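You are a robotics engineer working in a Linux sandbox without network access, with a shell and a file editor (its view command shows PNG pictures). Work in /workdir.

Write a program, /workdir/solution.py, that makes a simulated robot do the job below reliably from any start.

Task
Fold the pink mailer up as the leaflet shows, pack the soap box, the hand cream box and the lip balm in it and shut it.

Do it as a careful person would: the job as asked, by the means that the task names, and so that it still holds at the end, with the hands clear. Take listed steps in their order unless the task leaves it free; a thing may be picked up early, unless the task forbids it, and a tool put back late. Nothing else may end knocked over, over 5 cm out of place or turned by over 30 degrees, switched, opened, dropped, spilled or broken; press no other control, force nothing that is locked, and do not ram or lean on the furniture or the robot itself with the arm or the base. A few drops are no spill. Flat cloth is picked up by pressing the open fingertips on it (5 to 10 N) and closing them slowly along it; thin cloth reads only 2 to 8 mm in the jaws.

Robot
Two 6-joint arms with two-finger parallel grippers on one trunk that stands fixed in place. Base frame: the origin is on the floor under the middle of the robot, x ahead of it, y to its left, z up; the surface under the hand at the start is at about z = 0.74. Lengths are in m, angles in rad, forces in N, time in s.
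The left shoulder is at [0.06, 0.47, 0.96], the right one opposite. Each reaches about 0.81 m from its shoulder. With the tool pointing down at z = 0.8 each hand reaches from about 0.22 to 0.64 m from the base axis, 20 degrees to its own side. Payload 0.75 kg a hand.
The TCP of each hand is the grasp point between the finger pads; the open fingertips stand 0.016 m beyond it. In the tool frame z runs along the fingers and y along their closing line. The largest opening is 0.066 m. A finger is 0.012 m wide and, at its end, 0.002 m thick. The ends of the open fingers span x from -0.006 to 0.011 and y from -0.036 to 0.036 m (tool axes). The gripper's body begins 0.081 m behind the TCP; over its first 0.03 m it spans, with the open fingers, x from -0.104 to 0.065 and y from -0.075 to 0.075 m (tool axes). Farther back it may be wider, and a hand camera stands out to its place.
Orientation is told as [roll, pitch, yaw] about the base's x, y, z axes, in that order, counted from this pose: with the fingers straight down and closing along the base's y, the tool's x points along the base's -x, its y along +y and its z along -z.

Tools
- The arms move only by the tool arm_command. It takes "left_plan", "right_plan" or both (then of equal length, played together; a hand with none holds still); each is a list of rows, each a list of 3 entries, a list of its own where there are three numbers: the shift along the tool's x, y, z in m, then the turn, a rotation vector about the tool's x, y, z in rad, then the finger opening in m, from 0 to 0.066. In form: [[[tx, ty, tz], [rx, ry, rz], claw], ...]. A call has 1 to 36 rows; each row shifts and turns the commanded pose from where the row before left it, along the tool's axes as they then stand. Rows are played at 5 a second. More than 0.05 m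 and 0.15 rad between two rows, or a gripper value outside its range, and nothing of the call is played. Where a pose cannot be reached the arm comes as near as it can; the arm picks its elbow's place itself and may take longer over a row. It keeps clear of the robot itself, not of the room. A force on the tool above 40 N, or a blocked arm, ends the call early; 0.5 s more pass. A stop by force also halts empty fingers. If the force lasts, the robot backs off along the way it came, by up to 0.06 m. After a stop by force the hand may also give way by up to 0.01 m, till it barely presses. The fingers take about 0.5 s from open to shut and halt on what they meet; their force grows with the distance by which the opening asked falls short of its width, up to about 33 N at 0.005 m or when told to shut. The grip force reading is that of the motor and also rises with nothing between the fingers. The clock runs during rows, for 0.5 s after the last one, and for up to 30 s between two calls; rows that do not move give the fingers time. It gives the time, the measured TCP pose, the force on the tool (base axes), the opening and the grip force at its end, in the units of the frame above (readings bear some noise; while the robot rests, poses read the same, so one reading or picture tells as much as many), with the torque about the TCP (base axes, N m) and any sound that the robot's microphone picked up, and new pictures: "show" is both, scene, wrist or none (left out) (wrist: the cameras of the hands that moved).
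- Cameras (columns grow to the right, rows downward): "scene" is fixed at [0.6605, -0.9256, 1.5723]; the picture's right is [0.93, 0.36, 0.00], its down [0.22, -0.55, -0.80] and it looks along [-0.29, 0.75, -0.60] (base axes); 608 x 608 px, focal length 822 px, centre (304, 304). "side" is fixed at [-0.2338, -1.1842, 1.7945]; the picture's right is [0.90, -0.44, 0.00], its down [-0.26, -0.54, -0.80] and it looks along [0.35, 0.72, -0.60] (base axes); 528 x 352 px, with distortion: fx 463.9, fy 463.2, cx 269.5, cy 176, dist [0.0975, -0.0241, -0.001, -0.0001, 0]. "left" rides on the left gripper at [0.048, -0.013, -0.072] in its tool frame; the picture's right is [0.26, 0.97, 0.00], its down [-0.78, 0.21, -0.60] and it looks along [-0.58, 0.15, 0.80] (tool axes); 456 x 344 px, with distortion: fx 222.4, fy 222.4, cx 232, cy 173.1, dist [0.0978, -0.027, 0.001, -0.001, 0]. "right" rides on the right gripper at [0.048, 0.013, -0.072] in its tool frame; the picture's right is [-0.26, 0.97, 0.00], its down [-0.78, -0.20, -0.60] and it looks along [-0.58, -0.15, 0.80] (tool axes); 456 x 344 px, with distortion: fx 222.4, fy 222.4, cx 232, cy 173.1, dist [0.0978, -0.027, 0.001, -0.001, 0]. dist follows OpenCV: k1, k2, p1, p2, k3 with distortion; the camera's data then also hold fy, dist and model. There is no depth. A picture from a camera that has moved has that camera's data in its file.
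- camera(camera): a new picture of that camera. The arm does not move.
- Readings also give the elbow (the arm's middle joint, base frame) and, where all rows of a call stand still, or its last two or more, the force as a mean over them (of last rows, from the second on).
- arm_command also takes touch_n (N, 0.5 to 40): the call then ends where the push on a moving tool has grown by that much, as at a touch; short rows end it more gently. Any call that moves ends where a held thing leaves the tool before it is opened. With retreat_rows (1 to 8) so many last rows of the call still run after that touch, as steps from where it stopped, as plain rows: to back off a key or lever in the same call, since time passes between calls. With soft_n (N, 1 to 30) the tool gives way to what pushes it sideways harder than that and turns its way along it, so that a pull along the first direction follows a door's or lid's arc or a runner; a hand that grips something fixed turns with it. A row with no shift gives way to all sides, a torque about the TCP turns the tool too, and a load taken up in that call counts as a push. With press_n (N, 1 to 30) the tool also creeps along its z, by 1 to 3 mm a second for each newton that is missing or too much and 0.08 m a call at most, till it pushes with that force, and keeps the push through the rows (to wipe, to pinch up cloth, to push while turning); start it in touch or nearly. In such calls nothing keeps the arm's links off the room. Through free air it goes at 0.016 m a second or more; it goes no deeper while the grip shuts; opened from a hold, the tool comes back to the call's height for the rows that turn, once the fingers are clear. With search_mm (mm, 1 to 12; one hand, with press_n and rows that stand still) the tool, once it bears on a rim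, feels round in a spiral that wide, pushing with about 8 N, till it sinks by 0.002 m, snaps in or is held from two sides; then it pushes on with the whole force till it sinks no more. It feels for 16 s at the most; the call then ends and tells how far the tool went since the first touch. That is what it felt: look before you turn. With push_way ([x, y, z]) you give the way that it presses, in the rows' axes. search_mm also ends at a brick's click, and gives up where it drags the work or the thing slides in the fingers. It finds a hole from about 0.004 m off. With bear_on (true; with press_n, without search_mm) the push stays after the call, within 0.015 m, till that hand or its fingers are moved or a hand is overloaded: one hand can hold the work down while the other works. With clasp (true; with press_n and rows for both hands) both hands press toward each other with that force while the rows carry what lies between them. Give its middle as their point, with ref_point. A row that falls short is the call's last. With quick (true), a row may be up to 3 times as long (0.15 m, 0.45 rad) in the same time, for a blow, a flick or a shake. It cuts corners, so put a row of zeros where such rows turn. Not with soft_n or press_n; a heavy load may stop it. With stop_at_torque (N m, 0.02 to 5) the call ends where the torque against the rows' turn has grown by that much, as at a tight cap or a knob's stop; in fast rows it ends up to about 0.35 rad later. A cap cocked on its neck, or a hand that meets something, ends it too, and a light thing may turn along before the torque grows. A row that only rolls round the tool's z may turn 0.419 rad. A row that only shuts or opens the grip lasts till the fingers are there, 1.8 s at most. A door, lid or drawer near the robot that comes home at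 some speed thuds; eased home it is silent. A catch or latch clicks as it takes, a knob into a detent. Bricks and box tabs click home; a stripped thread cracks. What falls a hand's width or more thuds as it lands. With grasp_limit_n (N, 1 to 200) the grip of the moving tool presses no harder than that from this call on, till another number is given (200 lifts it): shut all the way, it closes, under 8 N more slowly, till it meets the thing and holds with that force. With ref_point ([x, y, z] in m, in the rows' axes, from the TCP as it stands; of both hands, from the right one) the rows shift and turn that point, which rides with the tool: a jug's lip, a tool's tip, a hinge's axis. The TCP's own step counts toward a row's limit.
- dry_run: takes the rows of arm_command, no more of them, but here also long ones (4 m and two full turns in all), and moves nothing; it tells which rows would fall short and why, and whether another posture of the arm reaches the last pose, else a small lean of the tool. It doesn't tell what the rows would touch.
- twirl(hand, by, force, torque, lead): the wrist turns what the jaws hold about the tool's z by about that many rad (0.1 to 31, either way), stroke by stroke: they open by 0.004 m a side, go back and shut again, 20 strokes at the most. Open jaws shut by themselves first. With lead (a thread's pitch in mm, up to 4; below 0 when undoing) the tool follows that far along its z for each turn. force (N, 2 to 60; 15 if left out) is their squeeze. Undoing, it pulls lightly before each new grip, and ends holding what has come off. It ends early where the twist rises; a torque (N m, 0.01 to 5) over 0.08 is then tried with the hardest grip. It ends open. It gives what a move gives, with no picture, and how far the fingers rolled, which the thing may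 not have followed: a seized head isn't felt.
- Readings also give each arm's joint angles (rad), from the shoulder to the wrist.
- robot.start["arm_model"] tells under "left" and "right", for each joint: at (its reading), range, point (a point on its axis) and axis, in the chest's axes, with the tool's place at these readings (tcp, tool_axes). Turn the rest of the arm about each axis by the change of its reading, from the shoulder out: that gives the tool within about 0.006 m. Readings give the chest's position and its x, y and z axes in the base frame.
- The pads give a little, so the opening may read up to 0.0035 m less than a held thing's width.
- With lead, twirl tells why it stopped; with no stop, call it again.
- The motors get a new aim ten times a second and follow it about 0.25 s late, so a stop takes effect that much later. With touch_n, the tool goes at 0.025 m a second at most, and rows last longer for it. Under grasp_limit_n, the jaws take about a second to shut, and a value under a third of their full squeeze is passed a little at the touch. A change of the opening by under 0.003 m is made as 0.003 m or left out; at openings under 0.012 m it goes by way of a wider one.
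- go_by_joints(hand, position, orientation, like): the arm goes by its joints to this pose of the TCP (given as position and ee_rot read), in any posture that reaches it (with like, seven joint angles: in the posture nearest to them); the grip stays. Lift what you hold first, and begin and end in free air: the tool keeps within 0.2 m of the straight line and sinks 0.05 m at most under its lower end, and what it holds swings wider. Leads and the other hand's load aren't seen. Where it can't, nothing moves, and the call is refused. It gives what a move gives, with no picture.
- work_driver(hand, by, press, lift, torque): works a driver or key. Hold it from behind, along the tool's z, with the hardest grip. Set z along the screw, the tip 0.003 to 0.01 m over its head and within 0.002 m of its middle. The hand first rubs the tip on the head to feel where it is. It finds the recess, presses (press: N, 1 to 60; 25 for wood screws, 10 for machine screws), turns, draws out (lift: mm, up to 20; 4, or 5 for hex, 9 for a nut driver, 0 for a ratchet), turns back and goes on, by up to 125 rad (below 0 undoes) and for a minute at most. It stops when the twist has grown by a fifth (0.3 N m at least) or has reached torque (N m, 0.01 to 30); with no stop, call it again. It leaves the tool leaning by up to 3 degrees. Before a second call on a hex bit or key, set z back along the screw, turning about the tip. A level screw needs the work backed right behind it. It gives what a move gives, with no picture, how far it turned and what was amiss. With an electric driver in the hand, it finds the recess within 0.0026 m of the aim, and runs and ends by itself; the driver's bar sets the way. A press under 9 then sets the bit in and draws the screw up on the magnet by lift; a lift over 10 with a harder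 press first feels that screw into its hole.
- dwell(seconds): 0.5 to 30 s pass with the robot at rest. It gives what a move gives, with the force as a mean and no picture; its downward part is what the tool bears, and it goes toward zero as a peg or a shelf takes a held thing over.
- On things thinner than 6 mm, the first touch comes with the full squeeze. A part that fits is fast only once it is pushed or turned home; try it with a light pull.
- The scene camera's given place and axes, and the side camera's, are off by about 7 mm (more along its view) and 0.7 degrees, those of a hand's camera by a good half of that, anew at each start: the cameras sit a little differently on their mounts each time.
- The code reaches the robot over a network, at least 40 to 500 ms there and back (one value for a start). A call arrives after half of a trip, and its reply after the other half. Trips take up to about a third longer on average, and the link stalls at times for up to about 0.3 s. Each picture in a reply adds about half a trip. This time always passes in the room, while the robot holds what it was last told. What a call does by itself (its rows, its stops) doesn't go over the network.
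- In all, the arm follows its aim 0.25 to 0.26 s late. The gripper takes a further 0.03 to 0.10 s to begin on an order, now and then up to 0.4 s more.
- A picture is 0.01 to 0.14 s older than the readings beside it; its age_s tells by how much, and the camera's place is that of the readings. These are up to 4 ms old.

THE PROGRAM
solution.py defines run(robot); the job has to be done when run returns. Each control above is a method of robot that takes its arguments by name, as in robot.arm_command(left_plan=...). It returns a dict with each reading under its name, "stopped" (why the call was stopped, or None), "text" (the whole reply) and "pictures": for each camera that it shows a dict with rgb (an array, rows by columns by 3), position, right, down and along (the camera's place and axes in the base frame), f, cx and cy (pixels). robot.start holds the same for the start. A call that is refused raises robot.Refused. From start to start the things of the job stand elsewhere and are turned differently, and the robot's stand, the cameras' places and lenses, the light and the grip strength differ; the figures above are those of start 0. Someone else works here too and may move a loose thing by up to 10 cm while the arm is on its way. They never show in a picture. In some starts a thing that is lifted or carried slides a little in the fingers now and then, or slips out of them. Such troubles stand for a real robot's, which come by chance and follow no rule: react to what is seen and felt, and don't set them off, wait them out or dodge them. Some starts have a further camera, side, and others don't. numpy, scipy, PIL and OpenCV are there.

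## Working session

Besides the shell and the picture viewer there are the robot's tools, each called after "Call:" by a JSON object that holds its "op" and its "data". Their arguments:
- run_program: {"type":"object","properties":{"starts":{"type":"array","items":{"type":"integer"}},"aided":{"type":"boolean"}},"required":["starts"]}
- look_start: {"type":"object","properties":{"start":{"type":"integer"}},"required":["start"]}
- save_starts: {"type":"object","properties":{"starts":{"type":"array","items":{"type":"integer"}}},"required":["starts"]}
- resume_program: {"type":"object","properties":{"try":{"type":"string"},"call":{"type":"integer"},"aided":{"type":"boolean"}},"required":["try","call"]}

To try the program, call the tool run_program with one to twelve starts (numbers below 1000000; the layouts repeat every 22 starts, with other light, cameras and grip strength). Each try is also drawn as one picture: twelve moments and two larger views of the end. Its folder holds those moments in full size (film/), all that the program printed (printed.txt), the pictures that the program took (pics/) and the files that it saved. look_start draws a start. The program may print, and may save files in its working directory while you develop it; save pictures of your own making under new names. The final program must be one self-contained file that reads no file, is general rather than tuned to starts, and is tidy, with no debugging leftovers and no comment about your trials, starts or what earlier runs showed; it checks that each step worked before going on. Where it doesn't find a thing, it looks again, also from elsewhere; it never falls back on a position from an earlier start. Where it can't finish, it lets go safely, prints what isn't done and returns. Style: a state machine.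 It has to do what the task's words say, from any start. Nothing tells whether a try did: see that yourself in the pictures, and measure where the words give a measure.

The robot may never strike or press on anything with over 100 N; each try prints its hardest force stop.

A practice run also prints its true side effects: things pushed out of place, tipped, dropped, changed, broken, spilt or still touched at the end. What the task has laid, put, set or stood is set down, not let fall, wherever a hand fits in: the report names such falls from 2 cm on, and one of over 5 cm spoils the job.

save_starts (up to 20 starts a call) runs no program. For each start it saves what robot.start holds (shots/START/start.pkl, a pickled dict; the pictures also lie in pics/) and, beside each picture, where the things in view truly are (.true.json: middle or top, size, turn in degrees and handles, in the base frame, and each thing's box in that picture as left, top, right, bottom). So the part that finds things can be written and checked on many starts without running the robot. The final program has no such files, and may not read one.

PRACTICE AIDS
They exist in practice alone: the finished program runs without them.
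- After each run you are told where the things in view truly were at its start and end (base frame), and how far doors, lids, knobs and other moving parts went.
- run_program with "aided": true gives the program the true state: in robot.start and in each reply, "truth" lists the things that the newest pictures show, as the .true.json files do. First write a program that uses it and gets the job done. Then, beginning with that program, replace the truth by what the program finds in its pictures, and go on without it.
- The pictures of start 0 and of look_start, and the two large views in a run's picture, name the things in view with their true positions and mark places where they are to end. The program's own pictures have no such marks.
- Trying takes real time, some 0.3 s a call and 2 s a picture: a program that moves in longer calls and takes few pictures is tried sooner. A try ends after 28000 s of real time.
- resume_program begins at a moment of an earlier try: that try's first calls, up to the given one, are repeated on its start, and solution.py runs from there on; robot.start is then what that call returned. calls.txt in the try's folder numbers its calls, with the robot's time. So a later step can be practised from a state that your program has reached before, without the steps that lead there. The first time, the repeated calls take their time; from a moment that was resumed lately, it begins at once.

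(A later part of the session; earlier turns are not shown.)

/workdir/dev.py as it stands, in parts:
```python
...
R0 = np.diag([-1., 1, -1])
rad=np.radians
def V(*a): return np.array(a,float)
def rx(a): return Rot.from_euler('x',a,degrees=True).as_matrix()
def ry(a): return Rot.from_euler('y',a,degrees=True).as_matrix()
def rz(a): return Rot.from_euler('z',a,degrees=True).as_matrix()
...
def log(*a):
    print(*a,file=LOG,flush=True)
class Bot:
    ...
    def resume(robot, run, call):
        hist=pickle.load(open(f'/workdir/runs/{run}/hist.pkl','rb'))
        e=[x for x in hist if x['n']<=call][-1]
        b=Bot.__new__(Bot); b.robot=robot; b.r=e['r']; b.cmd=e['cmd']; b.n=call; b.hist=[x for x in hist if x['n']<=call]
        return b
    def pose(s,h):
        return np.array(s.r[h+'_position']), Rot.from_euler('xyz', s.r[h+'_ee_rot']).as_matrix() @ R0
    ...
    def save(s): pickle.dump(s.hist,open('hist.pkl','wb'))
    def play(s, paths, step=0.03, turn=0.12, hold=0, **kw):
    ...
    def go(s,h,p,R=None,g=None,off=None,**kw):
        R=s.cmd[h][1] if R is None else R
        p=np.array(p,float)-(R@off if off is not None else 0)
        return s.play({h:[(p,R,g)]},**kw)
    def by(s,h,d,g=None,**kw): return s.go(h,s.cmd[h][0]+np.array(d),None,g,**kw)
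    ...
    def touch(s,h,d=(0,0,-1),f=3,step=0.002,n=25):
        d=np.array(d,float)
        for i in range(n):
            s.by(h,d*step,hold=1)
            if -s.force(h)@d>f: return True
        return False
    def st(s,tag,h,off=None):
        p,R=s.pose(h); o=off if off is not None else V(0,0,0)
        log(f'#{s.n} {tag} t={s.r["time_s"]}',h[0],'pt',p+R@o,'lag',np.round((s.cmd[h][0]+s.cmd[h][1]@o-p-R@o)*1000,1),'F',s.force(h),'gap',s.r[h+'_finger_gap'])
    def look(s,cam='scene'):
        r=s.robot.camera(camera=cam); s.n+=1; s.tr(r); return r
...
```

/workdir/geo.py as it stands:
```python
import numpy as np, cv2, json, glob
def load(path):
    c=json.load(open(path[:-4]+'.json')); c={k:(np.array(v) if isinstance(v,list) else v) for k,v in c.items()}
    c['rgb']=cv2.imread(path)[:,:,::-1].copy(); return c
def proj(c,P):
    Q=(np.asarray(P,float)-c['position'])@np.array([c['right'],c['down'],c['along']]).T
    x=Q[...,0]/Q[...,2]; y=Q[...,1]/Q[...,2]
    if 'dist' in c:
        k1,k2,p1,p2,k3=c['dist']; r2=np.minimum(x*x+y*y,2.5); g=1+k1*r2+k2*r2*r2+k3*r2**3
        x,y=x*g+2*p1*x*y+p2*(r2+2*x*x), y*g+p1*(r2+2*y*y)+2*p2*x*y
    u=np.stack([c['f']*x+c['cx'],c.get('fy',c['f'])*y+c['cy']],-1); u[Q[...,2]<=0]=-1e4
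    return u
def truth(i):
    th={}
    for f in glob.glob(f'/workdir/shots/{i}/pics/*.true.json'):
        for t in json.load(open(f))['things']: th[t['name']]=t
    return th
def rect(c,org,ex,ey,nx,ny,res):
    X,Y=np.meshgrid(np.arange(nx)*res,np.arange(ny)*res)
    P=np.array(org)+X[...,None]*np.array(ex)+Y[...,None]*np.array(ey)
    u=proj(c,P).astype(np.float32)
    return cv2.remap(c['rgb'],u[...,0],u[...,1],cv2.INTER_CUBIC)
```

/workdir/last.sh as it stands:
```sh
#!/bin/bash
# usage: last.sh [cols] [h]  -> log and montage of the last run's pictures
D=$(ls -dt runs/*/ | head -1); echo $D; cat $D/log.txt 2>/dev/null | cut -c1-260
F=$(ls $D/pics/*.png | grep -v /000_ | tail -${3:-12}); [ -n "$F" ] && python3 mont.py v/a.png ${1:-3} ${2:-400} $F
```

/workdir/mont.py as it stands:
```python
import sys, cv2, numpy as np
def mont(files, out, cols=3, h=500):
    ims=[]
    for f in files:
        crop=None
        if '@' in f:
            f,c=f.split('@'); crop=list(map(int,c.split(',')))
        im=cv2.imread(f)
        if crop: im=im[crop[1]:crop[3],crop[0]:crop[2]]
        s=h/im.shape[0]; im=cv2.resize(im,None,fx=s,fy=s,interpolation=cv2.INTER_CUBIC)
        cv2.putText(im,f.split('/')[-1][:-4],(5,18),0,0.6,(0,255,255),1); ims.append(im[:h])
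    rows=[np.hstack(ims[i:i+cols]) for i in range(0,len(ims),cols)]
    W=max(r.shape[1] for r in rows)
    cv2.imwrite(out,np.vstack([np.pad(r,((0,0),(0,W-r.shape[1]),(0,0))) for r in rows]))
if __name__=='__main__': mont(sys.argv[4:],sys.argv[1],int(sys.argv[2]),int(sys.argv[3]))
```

View /workdir/v/a.png

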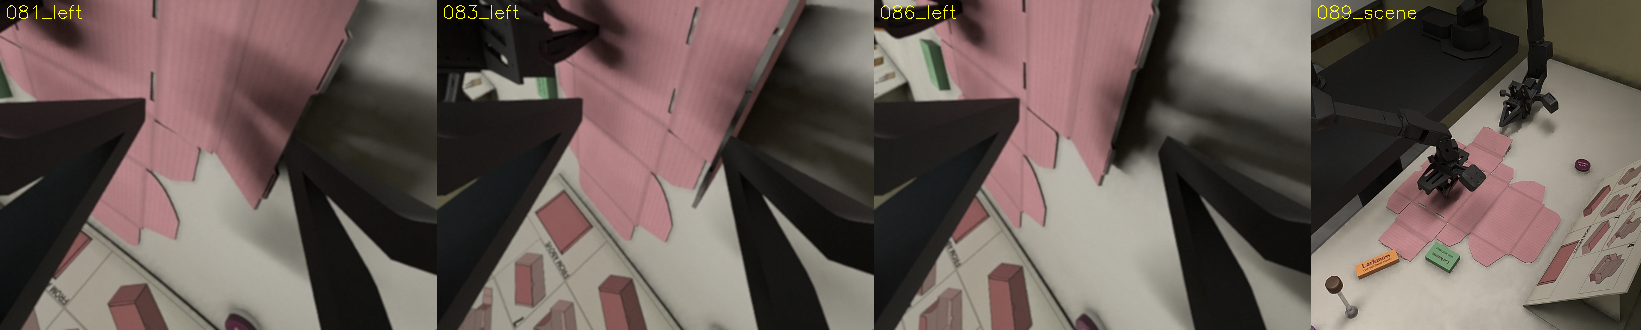

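```bash
cd /workdir; cat > solution.py <<'EOF'
import sys; sys.path.insert(0,'/workdir')
from dev import *
def run(robot):
    b=Bot.resume(robot,'009_start9',71); C=V(0.346,-0.019,0.74)
    tip=V(0.0025,0.0,0.016)
    H=C+V(0.004,0.098,0)
    def arc(a,r): return H+r*V(0,np.cos(rad(a)),np.sin(rad(a)))
    b.go('left',arc(5,0.15),rx(-55)@R0,off=tip);b.go('left',arc(3,0.11),off=tip)
    for A in (60,90,120):
        b.play({'left':[(arc(a,r)-rx(-55)@R0@tip,rx(-55)@R0,0) for a,r in [(a,np.interp(a,[5,30,60,120],[0.105,0.085,0.06,0.05])) for a in np.linspace(10,A,8)]]})
        b.st('at%d'%A,'left',tip); b.look('scene')
        b.go('left',arc(15,0.09),off=tip); b.go('left',arc(5,0.14),off=tip); b.look('scene')
        b.robot.dwell(seconds=10); b.n+=1; b.look('left')
    b.save()
EOF
```

```text
(no output)
```

Call:
{"op": "resume_program", "data": {"try": "009_start9", "call": 71, "aided": true}}

```text
start 9: the program ran to its end; ended at 122 s after 23 calls; force stops 0; side effects: giveaway is still touched; picture: runs/010_start9/film.png
truly, at the start (base frame, m): pink mailer middle [0.342, 0.004, 0.741], turned -90.0 degrees; soap box middle [0.456, -0.199, 0.748], turned -177.0 degrees; pink mailer inside top [0.346, 0.005, 0.743], turned -90.0 degrees; hand cream box middle [0.344, -0.295, 0.748], turned 63.0 degrees; lip balm middle [0.6, 0.242, 0.748], turned 17.0 degrees; caddy handle middle [0.375, -0.405, 0.812], turned -180.0 degrees; pink mailer left outer wall middle [0.342, 0.134, 0.741], turned to -0.0 degrees (shut 90.0, open 0.0); pink mailer left wall top middle [0.341, 0.169, 0.741], turned to 0.0 degrees (shut 90.0, open 0.0); pink mailer left front ear middle [0.255, 0.124, 0.741], turned to -0.0 degrees (shut 90.0, open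 0.0); pink mailer left inner wall middle [0.341, 0.204, 0.741], turned to 0.0 degrees (shut 90.0, open 0.0); pink mailer left back ear middle [0.428, 0.125, 0.741], turned to 0.0 degrees (shut 90.0, open 0.0); pink mailer right inner wall middle [0.344, -0.195, 0.741], turned to 0.0 degrees (shut 90.0, open 0.0); pink mailer right wall top middle [0.343, -0.16, 0.741], turned to 0.0 degrees (shut 90.0, open 0.0); pink mailer front wall middle [0.255, 0.004, 0.741], turned to 0.0 degrees (shut 90.0, open 0.0); pink mailer right back ear middle [0.43, -0.115, 0.741], turned to 0.0 degrees (shut 90.0, open 0.0); pink mailer back wall middle [0.431, 0.005, 0.741], turned to -0.0 degrees (shut 90.0, open 0.0)
truly, at the end (base frame, m): pink mailer middle [0.354, -0.001, 0.741], turned -91.0 degrees; soap box middle [0.456, -0.199, 0.748], turned -177.0 degrees; pink mailer inside top [0.358, -0.001, 0.743], turned -91.0 degrees; hand cream box middle [0.344, -0.299, 0.748], turned 62.0 degrees; lip balm middle [0.6, 0.242, 0.748], turned 17.0 degrees; pink mailer right outer wall middle [0.353, -0.131, 0.742], turned to 0.0 degrees (shut 90.0, open 0.0); pink mailer back wall middle [0.442, -0.002, 0.742], turned to 0.0 degrees (shut 90.0, open 0.0); pink mailer front wall middle [0.266, 0.0, 0.742], turned to 0.1 degrees (shut 90.0, open 0.0); pink mailer left wall top middle [0.356, 0.125, 0.802], turned to -2.4 degrees (shut 90.0, open 0.0); pink mailer right back ear middle [0.439, -0.122, 0.742], turned to 0.2 degrees (shut 90.0, open 0.0); pink mailer left inner wall middle [0.356, 0.138, 0.834], turned to 6.2 degrees (shut 90.0, open 0.0); pink mailer right front ear middle [0.266, -0.12, 0.742], turned to 0.2 degrees (shut 90.0, open 0.0); pink mailer right wall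 top middle [0.352, -0.166, 0.742], turned to -0.0 degrees (shut 90.0, open 0.0); pink mailer left outer wall middle [0.355, 0.11, 0.77], turned to 65.1 degrees (shut 90.0, open 0.0); pink mailer left front ear middle [0.269, 0.12, 0.742], turned to 0.2 degrees (shut 90.0, open 0.0); pink mailer left back ear middle [0.442, 0.118, 0.742], turned to 0.2 degrees (shut 90.0, open 0.0)
truly, parts that move: pink mailer left outer wall turns from 90 (shut) to 0 (open) degrees: -0 at the start, -0 to 132.7 on the way, 65.1 at the end; pink mailer left wall top turns from 90 (shut) to 0 (open) degrees: 0 at the start, -17.8 to 37 on the way, -2.4 at the end; pink mailer left front ear turns from 90 (shut) to 0 (open) degrees: -0 at the start, -0 to 0.2 on the way, 0.2 at the end; pink mailer left inner wall turns from 90 (shut) to 0 (open) degrees: 0 at the start, -1.6 to 30.9 on the way, 6.2 at the end; pink mailer left back ear turns from 90 (shut) to 0 (open) degrees: 0 at the start, 0 to 0.2 on the way, 0.2 at the end; pink mailer right inner wall turns from 90 (shut) to 0 (open) degrees: 0 at the start, 0 to 0 on the way, -0 at the end; pink mailer right wall top turns from 90 (shut) to 0 (open) degrees: 0 at the start, 0 to 0 on the way, -0 at the end; pink mailer front wall turns from 90 (shut) to 0 (open) degrees: 0 at the start, 0 to 0.1 on the way, 0.1 at the end
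```

```bash
cd /workdir; ./last.sh 5 330
```

```text
runs/010_start9/
#74 at60 t=76.0 l pt [0.3557 0.117  0.7972] lag [-5.7 -8.  -5.3] F [-6.5 12.8 14.7] gap 0.0
   T: M [0.349, -0.021, 0.741] -91.0 tilt 0, left wall top 18, left inner wall 13, left outer wall 57
   T: M [0.335, 0.037, 0.741] -93.0 tilt 0, left wall top 36, left inner wall 16, left outer wall 14
   T: M [0.335, 0.038, 0.741] -93.0 tilt 0, left wall top 37, left inner wall 16, left outer wall 14
#81 at90 t=92.0 l pt [0.3509 0.0807 0.7979] lag [-0.9 -1.7 -2.9] F [-1.1  2.5  1.1] gap 0.0
   T: M [0.354, -0.002, 0.741] -91.0 tilt 0, left wall top -1, left outer wall 108, left inner wall 13
   T: M [0.354, -0.002, 0.741] -91.0 tilt 0, left wall top -1, left inner wall 13, left outer wall 52
   T: M [0.354, -0.001, 0.741] -91.0 tilt 0, left wall top -1, left inner wall 13, left outer wall 52
#88 at120 t=108.1 l pt [0.3515 0.0589 0.7851] lag [-1.5 -4.9 -1.8] F [-2.3  4.8  0.9] gap 0.0
   T: M [0.354, -0.001, 0.741] -91.0 tilt 0, left wall top -18, left outer wall 133, left inner wall -2
   T: M [0.354, -0.001, 0.741] -91.0 tilt 0, left wall top -2, left inner wall 6, left outer wall 65
   T: M [0.354, -0.001, 0.741] -91.0 tilt 0, left wall top -2, left inner wall 6, left outer wall 65
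```

View /workdir/v/a.png

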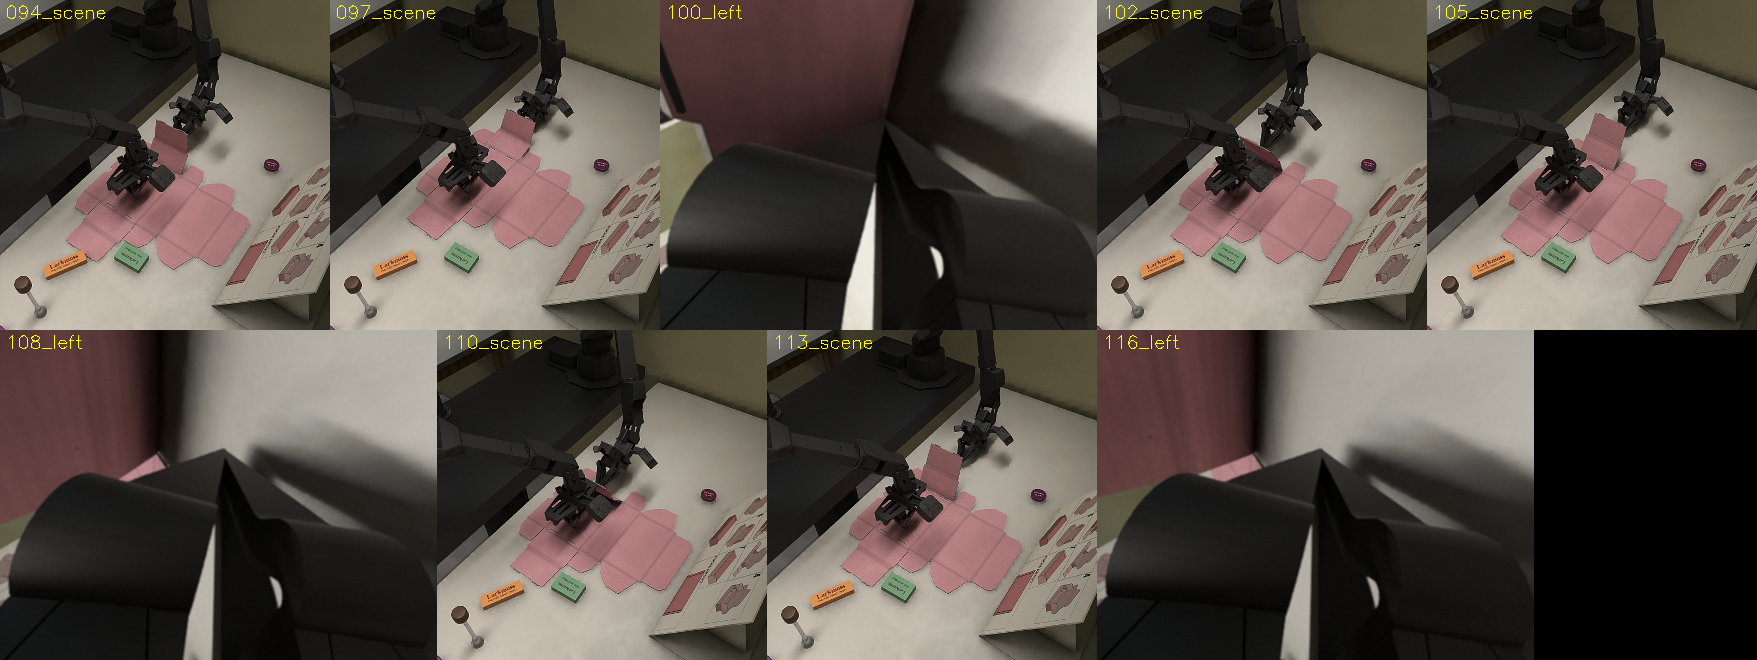

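```bash
cd /workdir; python3 -c "
import pickle
for e in pickle.load(open('runs/010_start9/hist.pkl','rb'))[-24:]: print(e['n'],e['r']['right_position'],e['cmd']['right'][0].round(4),e['r']['right_wrist_force'],e['r']['left_wrist_force'])
"; cat > solution.py <<'EOF'
import sys; sys.path.insert(0,'/workdir')
from dev import *
def run(robot):
    b=Bot.resume(robot,'010_start9',92); C=V(0.354,-0.001,0.74)
    tip=V(0.0025,0.0,0.016)
    H=C+V(0.002,0.098,0)
    def arc(a,r): return H+r*V(0,np.cos(rad(a)),np.sin(rad(a)))
    b.by('right',V(0,0,0.04)); b.go('right',C+V(0,-0.085,0.03),rx(40)@R0,off=tip); b.go('right',C+V(0,-0.085,0.005),off=tip); b.touch('right',f=10); b.st('hold','right',tip)
    b.go('left',arc(30,0.07),rx(-55)@R0,off=tip)
    for A,wait in ((100,25),(150,0),(178,0),(178,25)):
        P=[]
        for a in np.linspace(50,A,8):
            R=rx(-np.interp(a,[50,100,160],[55,45,0]))@R0; P.append((arc(a-6,0.045)-R@tip,R,0))
        b.play({'left':P})
        if wait: b.robot.dwell(seconds=wait); b.n+=1
        b.st('at%d'%A,'left',tip); b.look('scene')
        b.play({'left':[(p+V(0,0.004,0.004),R,g) for p,R,g in P[::-1]]}); b.go('left',arc(30,0.07),rx(-55)@R0,off=tip); b.look('scene')
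    b.save()
EOF
```

```text
55 [0.3479, -0.0481, 0.7596] [ 0.342 -0.046  0.748] [-3.8, -6.1, 15.5] [-3.7, 3.4, 6.3]
56 [0.3479, -0.048, 0.7596] [ 0.342 -0.046  0.748] [-3.3, -7.5, 16.2] [-2.6, 1.6, 2.1]
57 [0.3479, -0.048, 0.7596] [ 0.342 -0.046  0.748] [-4.6, -7.9, 16.0] [-1.8, 2.0, 0.3]
58 [0.3479, -0.048, 0.7596] [ 0.342 -0.046  0.748] [-3.9, -6.0, 15.2] [-1.0, 1.1, 0.8]
59 [0.3479, -0.048, 0.7597] [ 0.342 -0.046  0.748] [-3.5, -7.2, 14.2] [-2.5, 3.0, 2.0]
60 [0.348, -0.048, 0.7596] [ 0.342 -0.046  0.748] [-3.8, -6.6, 14.3] [-4.3, 5.8, 6.7]
61 [0.3481, -0.048, 0.7596] [ 0.342 -0.046  0.748] [-3.1, -6.2, 14.2] [-7.6, 12.1, 12.9]
63 [0.3481, -0.0479, 0.7596] [ 0.342 -0.046  0.748] [-4.8, -8.8, 17.4] [-0.6, 4.2, -2.2]
64 [0.3481, -0.0479, 0.7596] [ 0.342 -0.046  0.748] [-4.7, -6.1, 16.1] [-1.3, 5.9, -0.1]
66 [0.3481, -0.0479, 0.7596] [ 0.342 -0.046  0.748] [-3.9, -6.8, 16.2] [0.5, 0.1, 0.3]
68 [0.3481, -0.0478, 0.7597] [ 0.342 -0.046  0.748] [-3.5, -7.3, 16.5] [1.7, -1.8, -2.4]
69 [0.3481, -0.0478, 0.7597] [ 0.342 -0.046  0.748] [-4.9, -6.2, 14.1] [0.6, 0.6, 1.0]
71 [0.3481, -0.0478, 0.7597] [ 0.342 -0.046  0.748] [-4.3, -6.2, 14.7] [-0.4, 0.2, 0.8]
72 [0.3481, -0.0477, 0.7597] [ 0.342 -0.046  0.748] [-4.0, -5.8, 15.4] [0.8, 0.3, -1.7]
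73 [0.3485, -0.0477, 0.7595] [ 0.342 -0.046  0.748] [-2.8, -6.5, 12.8] [-7.7, 14.1, 22.8]
74 [0.3503, -0.0486, 0.7595] [ 0.342 -0.046  0.748] [-3.3, -5.6, 15.8] [-6.5, 12.8, 14.7]
76 [0.3458, -0.0384, 0.7599] [ 0.342 -0.046  0.748] [-0.8, 3.3, 7.7] [1.1, -6.9, 0.7]
77 [0.344, -0.0342, 0.76] [ 0.342 -0.046  0.748] [-0.9, 4.6, 8.9] [1.2, -9.2, -0.2]
81 [0.353, -0.0471, 0.7597] [ 0.342 -0.046  0.748] [-1.3, -4.1, 14.2] [-1.1, 2.5, 1.1]
83 [0.353, -0.0471, 0.7597] [ 0.342 -0.046  0.748] [0.2, -3.9, 15.8] [0.6, -0.2, 0.9]
84 [0.353, -0.0471, 0.7597] [ 0.342 -0.046  0.748] [0.3, -4.2, 15.0] [0.4, -0.6, 1.0]
88 [0.353, -0.0469, 0.7597] [ 0.342 -0.046  0.748] [-1.8, -4.0, 10.8] [-2.3, 4.8, 0.9]
90 [0.3531, -0.0469, 0.7597] [ 0.342 -0.046  0.748] [0.1, -4.4, 14.8] [1.9, -0.3, -1.9]
91 [0.3531, -0.0469, 0.7597] [ 0.342 -0.046  0.748] [-0.4, -4.0, 14.3] [1.5, -0.2, 0.6]
```

Call:
{"op": "resume_program", "data": {"try": "010_start9", "call": 92, "aided": true}}

```text
start 9: the program ran to its end; ended at 201 s after 32 calls; force stops 0; side effects: giveaway is still touched; picture: runs/011_start9/film.png
truly, at the start (base frame, m): pink mailer middle [0.342, 0.004, 0.741], turned -90.0 degrees; soap box middle [0.456, -0.199, 0.748], turned -177.0 degrees; pink mailer inside top [0.346, 0.005, 0.743], turned -90.0 degrees; hand cream box middle [0.344, -0.295, 0.748], turned 63.0 degrees; lip balm middle [0.6, 0.242, 0.748], turned 17.0 degrees; caddy handle middle [0.375, -0.405, 0.812], turned -180.0 degrees; pink mailer left outer wall middle [0.342, 0.134, 0.741], turned to -0.0 degrees (shut 90.0, open 0.0); pink mailer left wall top middle [0.341, 0.169, 0.741], turned to 0.0 degrees (shut 90.0, open 0.0); pink mailer left front ear middle [0.255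, 0.124, 0.741], turned to -0.0 degrees (shut 90.0, open 0.0); pink mailer left inner wall middle [0.341, 0.204, 0.741], turned to 0.0 degrees (shut 90.0, open 0.0); pink mailer left back ear middle [0.428, 0.125, 0.741], turned to 0.0 degrees (shut 90.0, open 0.0); pink mailer right inner wall middle [0.344, -0.195, 0.741], turned to 0.0 degrees (shut 90.0, open 0.0); pink mailer right wall top middle [0.343, -0.16, 0.741], turned to 0.0 degrees (shut 90.0, open 0.0); pink mailer front wall middle [0.255, 0.004, 0.741], turned to 0.0 degrees (shut 90.0, open 0.0); pink mailer right back ear middle [0.43, -0.115, 0.741], turned to 0.0 degrees (shut 90.0, open 0.0); pink mailer back wall middle [0.431, 0.005, 0.741], turned to -0.0 degrees (shut 90.0, open 0.0)
truly, at the end (base frame, m): pink mailer middle [0.366, -0.01, 0.741], turned -92.0 degrees; soap box middle [0.456, -0.199, 0.748], turned -177.0 degrees; pink mailer inside top [0.37, -0.01, 0.743], turned -92.0 degrees; hand cream box middle [0.344, -0.299, 0.748], turned 62.0 degrees; lip balm middle [0.6, 0.242, 0.748], turned 17.0 degrees; pink mailer right outer wall middle [0.361, -0.14, 0.742], turned to 0.4 degrees (shut 90.0, open 0.0); pink mailer left wall top middle [0.37, 0.095, 0.808], turned to -1.6 degrees (shut 90.0, open 0.0); pink mailer left outer wall middle [0.37, 0.092, 0.773], turned to 84.6 degrees (shut 90.0, open 0.0); pink mailer right wall top middle [0.36, -0.174, 0.742], turned to -0.0 degrees (shut 90.0, open 0.0); pink mailer left inner wall middle [0.37, 0.095, 0.842], turned to 6.6 degrees (shut 90.0, open 0.0); pink mailer right front ear middle [0.275, -0.126, 0.742], turned to 0.2 degrees (shut 90.0, open 0.0); pink mailer right back ear middle [0.448, -0.133, 0.742], turned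 to 0.3 degrees (shut 90.0, open 0.0); pink mailer left front ear middle [0.284, 0.113, 0.742], turned to 0.4 degrees (shut 90.0, open 0.0); pink mailer right inner wall middle [0.359, -0.209, 0.742], turned to 0.0 degrees (shut 90.0, open 0.0); pink mailer front wall middle [0.278, -0.006, 0.742], turned to 0.0 degrees (shut 90.0, open 0.0); pink mailer left back ear middle [0.457, 0.107, 0.742], turned to 0.2 degrees (shut 90.0, open 0.0)
truly, parts that move: pink mailer left outer wall turns from 90 (shut) to 0 (open) degrees: -0 at the start, -0 to 142.7 on the way, 84.6 at the end; pink mailer left wall top turns from 90 (shut) to 0 (open) degrees: 0 at the start, -17.8 to 37 on the way, -1.6 at the end; pink mailer left front ear turns from 90 (shut) to 0 (open) degrees: -0 at the start, -0 to 0.4 on the way, 0.4 at the end; pink mailer left inner wall turns from 90 (shut) to 0 (open) degrees: 0 at the start, -1.6 to 16.1 on the way, 6.6 at the end; pink mailer left back ear turns from 90 (shut) to 0 (open) degrees: 0 at the start, 0 to 0.2 on the way, 0.2 at the end; pink mailer right inner wall turns from 90 (shut) to 0 (open) degrees: 0 at the start, 0 to 0 on the way, 0 at the end; pink mailer right wall top turns from 90 (shut) to 0 (open) degrees: 0 at the start, 0 to 0 on the way, -0 at the end; pink mailer front wall turns from 90 (shut) to 0 (open) degrees: 0 at the start, 0 to 0.1 on the way, 0 at the end
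```

```bash
cd /workdir; ./last.sh 4 400
```

```text
runs/011_start9/
#101 hold t=121.4 r pt [ 0.3567 -0.0826  0.7429] lag [-2.7 -3.4 -9.9] F [-3.5 -4.1 11.4] gap 0.0
#104 at100 t=124.9 l pt [0.3548 0.0989 0.7774] lag [ 1.2 -5.1  7.5] F [-0.4  0.8 -1.6] gap 0.0
   T: M [0.356, 0.002, 0.741] -91.0 tilt 0, left outer wall 98, left wall top -2, left inner wall 6
   T: M [0.356, 0.002, 0.741] -91.0 tilt 0, left wall top -2, left outer wall 65, left inner wall 6
#109 at150 t=157.0 l pt [0.3586 0.0667 0.7713] lag [-2.6 -6.1 -4.9] F [-2.5  6.6  7.5] gap 0.0
   T: M [0.356, 0.002, 0.741] -91.0 tilt 0, left wall top -2, left outer wall 141, left inner wall 6
   T: M [0.356, 0.002, 0.741] -91.0 tilt 0, left wall top -2, left outer wall 74, left inner wall 6
#114 at178 t=163.9 l pt [0.3652 0.0571 0.7708] lag [ -9.2  -4.6 -24.5] F [-9.7 17.2 27.1] gap 0.0
   T: M [0.362, -0.005, 0.741] -91.0 tilt 0, left wall top -2, left outer wall 143, left inner wall 6
   T: M [0.362, -0.005, 0.741] -91.0 tilt 0, left wall top -2, left outer wall 79, left inner wall 7
#120 at178 t=170.9 l pt [0.3634 0.0565 0.7683] lag [ -7.4  -4.1 -22. ] F [-11.8  18.   25.9] gap 0.0
   T: M [0.366, -0.01, 0.741] -92.0 tilt 0, left wall top -2, left outer wall 142, left inner wall 7
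   T: M [0.366, -0.01, 0.741] -92.0 tilt 0, left wall top -2, left outer wall 85, left inner wall 7
```

View /workdir/v/a.png

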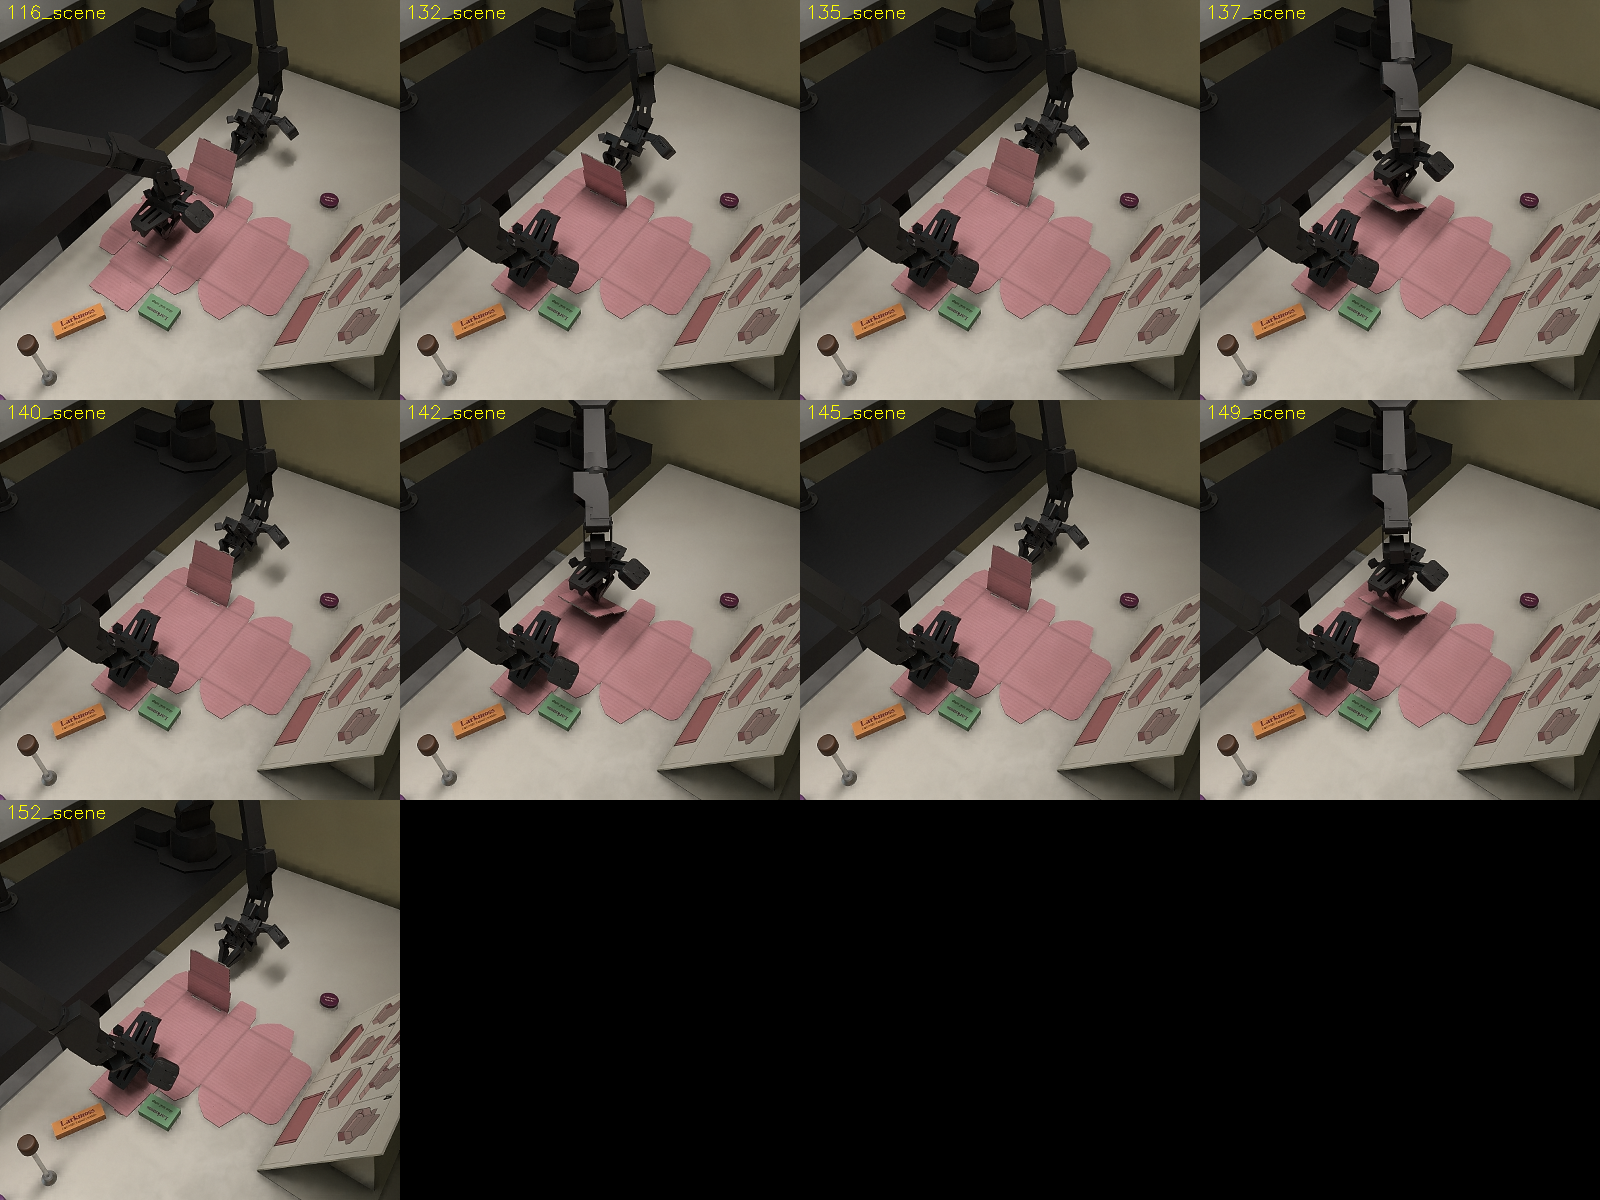

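```bash
cd /workdir
cat > solution.py <<'EOF'
import sys; sys.path.insert(0,'/workdir')
from dev import *
def run(robot):
    b=Bot(robot); C=V(0.342,0.004,0.74)
    b.go('right',V(0.3,-0.3,1.05),R0)
    rng=np.random.default_rng(0)
    for h,s in (('left',1),('right',-1)):
        for p,R in [(V(0.36,0.15*s,0.92),ry(25)),(V(0.40,0.05*s,0.92),ry(20)),(V(0.28,0.02*s,0.93),ry(25)),(V(0.33,0.17*s,0.84),ry(25)),(V(0.48,0.12*s,0.85),ry(10)),
                    (V(0.34,0.2*s,0.86),rx(-35*s)),(V(0.34,0.1*s,0.86),rx(-50*s)),(V(0.3,0.12*s,0.9),rz(-60*s))]:
            b.go(h,p,R@R0,0.066,show='wrist')
        for i in range(25):
            b.go(h,V(0.36,0.15*s,0.88)+rng.uniform(-1,1,3)*V(0.05,0.08,0.05),rx(-25*s+rng.uniform(-20,20))@ry(rng.uniform(-20,20))@rz(rng.uniform(-30,30))@R0)
        b.go(h,V(0.3,0.3*s,1.05),R0)
    # the right hand seen by the left camera
    b.go('left',V(0.33,0.12,0.95),rx(-75)@R0)
    for R,g in ((R0,0.066),(R0,0.0),(rz(-90)@R0,0.0),(rz(-90)@R0,0.066)):
        b.go('right',V(0.36,-0.08,0.86),R,g,hold=3); b.look('left'); b.look('scene')
    b.save()
EOF
```

```text
(no output)
```

Call:
{"op": "run_program", "data": {"starts": [9]}}

```text
start 9: the program ran to its end; ended at 142 s after 82 calls; force stops 0; side effects: none; picture: runs/012_start9/film.png
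truly, at the start (base frame, m): pink mailer middle [0.342, 0.004, 0.741], turned -90.0 degrees; soap box middle [0.456, -0.199, 0.748], turned -177.0 degrees; pink mailer inside top [0.346, 0.005, 0.743], turned -90.0 degrees; hand cream box middle [0.344, -0.295, 0.748], turned 63.0 degrees; lip balm middle [0.6, 0.242, 0.748], turned 17.0 degrees; caddy handle middle [0.375, -0.405, 0.812], turned -180.0 degrees; pink mailer left outer wall middle [0.342, 0.134, 0.741], turned to -0.0 degrees (shut 90.0, open 0.0); pink mailer left wall top middle [0.341, 0.169, 0.741], turned to 0.0 degrees (shut 90.0, open 0.0); pink mailer left front ear middle [0.255, 0.124, 0.741], turned to -0.0 degrees (shut 90.0, open 0.0); pink mailer left inner wall middle [0.341, 0.204, 0.741], turned to 0.0 degrees (shut 90.0, open 0.0); pink mailer left back ear middle [0.428, 0.125, 0.741], turned to 0.0 degrees (shut 90.0, open 0.0); pink mailer right inner wall middle [0.344, -0.195, 0.741], turned to 0.0 degrees (shut 90.0, open 0.0); pink mailer right wall top middle [0.343, -0.16, 0.741], turned to 0.0 degrees (shut 90.0, open 0.0); pink mailer front wall middle [0.255, 0.004, 0.741], turned to 0.0 degrees (shut 90.0, open 0.0); pink mailer right back ear middle [0.43, -0.115, 0.741], turned to 0.0 degrees (shut 90.0, open 0.0); pink mailer back wall middle [0.431, 0.005, 0.741], turned to -0.0 degrees (shut 90.0, open 0.0)
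truly, at the end (base frame, m): pink mailer middle [0.342, 0.004, 0.741], turned -90.0 degrees; soap box middle [0.456, -0.199, 0.748], turned -177.0 degrees; pink mailer inside top [0.346, 0.005, 0.743], turned -90.0 degrees; hand cream box middle [0.344, -0.295, 0.748], turned 63.0 degrees; lip balm middle [0.6, 0.242, 0.748], turned 17.0 degrees; pink mailer right outer wall middle [0.343, -0.126, 0.741], turned to -0.0 degrees (shut 90.0, open 0.0); pink mailer right back ear middle [0.43, -0.115, 0.741], turned to 0.0 degrees (shut 90.0, open 0.0); pink mailer right wall top middle [0.343, -0.16, 0.741], turned to 0.0 degrees (shut 90.0, open 0.0); pink mailer right inner wall middle [0.344, -0.195, 0.741], turned to 0.0 degrees (shut 90.0, open 0.0); pink mailer right front ear middle [0.256, -0.116, 0.741], turned to -0.0 degrees (shut 90.0, open 0.0); pink mailer back wall middle [0.431, 0.005, 0.741], turned to -0.0 degrees (shut 90.0, open 0.0); pink mailer front wall middle [0.255, 0.004, 0.741], turned to 0.0 degrees (shut 90.0, open 0.0); pink mailer right lid wing middle [0.518, -0.105, 0.741], turned to 0.0 degrees (shut 90.0, open 0.0); pink mailer lid middle [0.517, 0.006, 0.741], turned to -0.0 degrees (shut 90.0, open 0.0); pink mailer left outer wall middle [0.342, 0.134, 0.741], turned to -0.0 degrees (shut 90.0, open 0.0); pink mailer left wall top middle [0.341, 0.169, 0.741], turned to 0.0 degrees (shut 90.0, open 0.0)
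truly, parts that move: pink mailer left outer wall turns from 90 (shut) to 0 (open) degrees: -0 at the start, -0 to -0 on the way, -0 at the end; pink mailer left wall top turns from 90 (shut) to 0 (open) degrees: 0 at the start, 0 to 0 on the way, 0 at the end; pink mailer left front ear turns from 90 (shut) to 0 (open) degrees: -0 at the start, -0 to -0 on the way, -0 at the end; pink mailer left inner wall turns from 90 (shut) to 0 (open) degrees: 0 at the start, 0 to 0 on the way, 0 at the end; pink mailer left back ear turns from 90 (shut) to 0 (open) degrees: 0 at the start, 0 to 0 on the way, 0 at the end; pink mailer right inner wall turns from 90 (shut) to 0 (open) degrees: 0 at the start, 0 to 0 on the way, 0 at the end; pink mailer right wall top turns from 90 (shut) to 0 (open) degrees: 0 at the start, 0 to 0 on the way, 0 at the end; pink mailer front wall turns from 90 (shut) to 0 (open) degrees: 0 at the start, 0 to 0 on the way, 0 at the end
```

```bash
cd /workdir; ./last.sh 6 250 24
```

```text
runs/012_start9/
   T: 
   T: 
   T: 
   T: 
   T: 
   T: 
   T: 
   T: 
```

View /workdir/v/a.png

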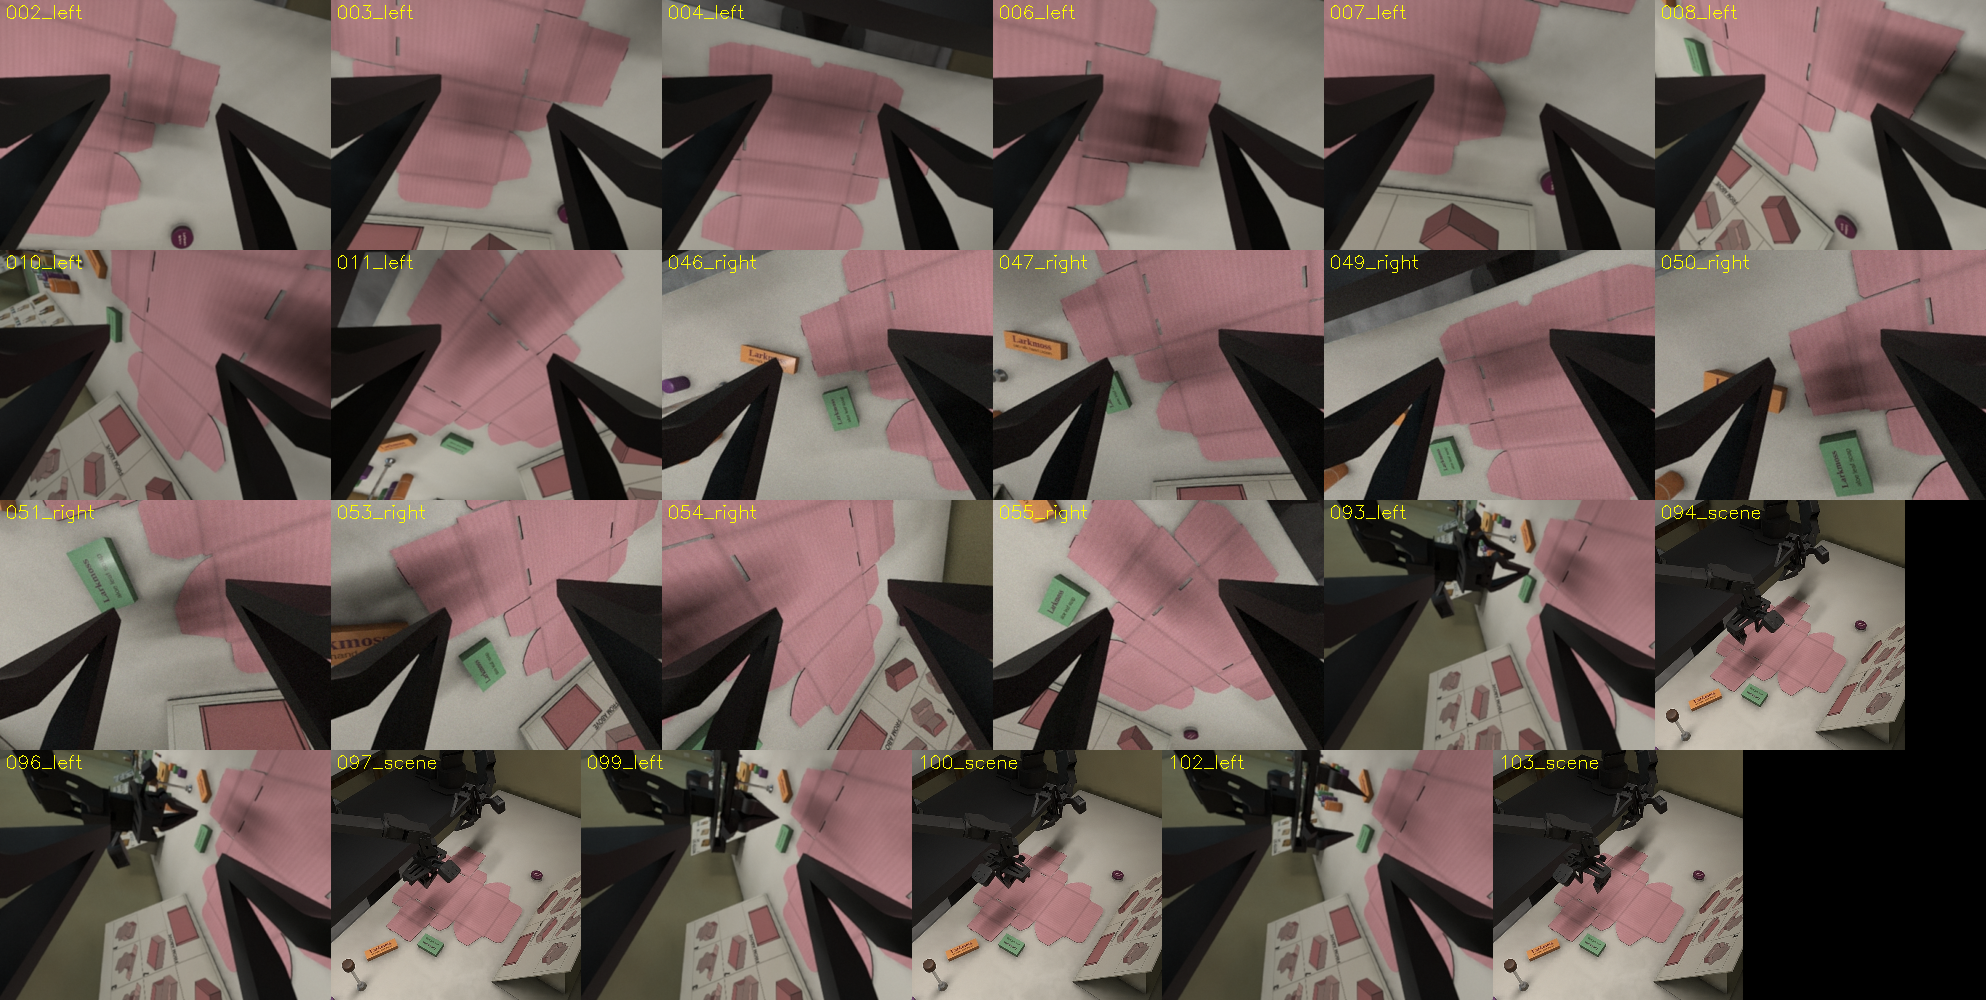

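```bash
cd /workdir; python3 -c "
from geo import *
ims=[]
for n in ['002_left','004_left','006_left','007_left','046_right','050_right']:
  c=load(f'runs/012_start9/pics/{n}.png')
  s=1 if 'left' in n else -1
  res=0.0007
  im=rect(c,[0.342+0.30,0.004+0.25*s,0.743],[0,-s,0],[-1,0,0],500,630,res).copy()
  for u in [-0.119,-0.0565,0.0565,0.1194,0.2291,0.285]: cv2.line(im,(0,int((0.3-u)/res)),(600,int((0.3-u)/res)),(0,255,255),1)
  for v in [0,0.0983,0.1613,0.23]: cv2.line(im,(int((0.25-v)/res),0),(int((0.25-v)/res),700),(0,255,255),1)
  ims.append(im[:,:,::-1])
cv2.imwrite('v/a.png',np.vstack([np.hstack(ims[:3]),np.hstack(ims[3:])]))
"
```

```text
(no output)
```

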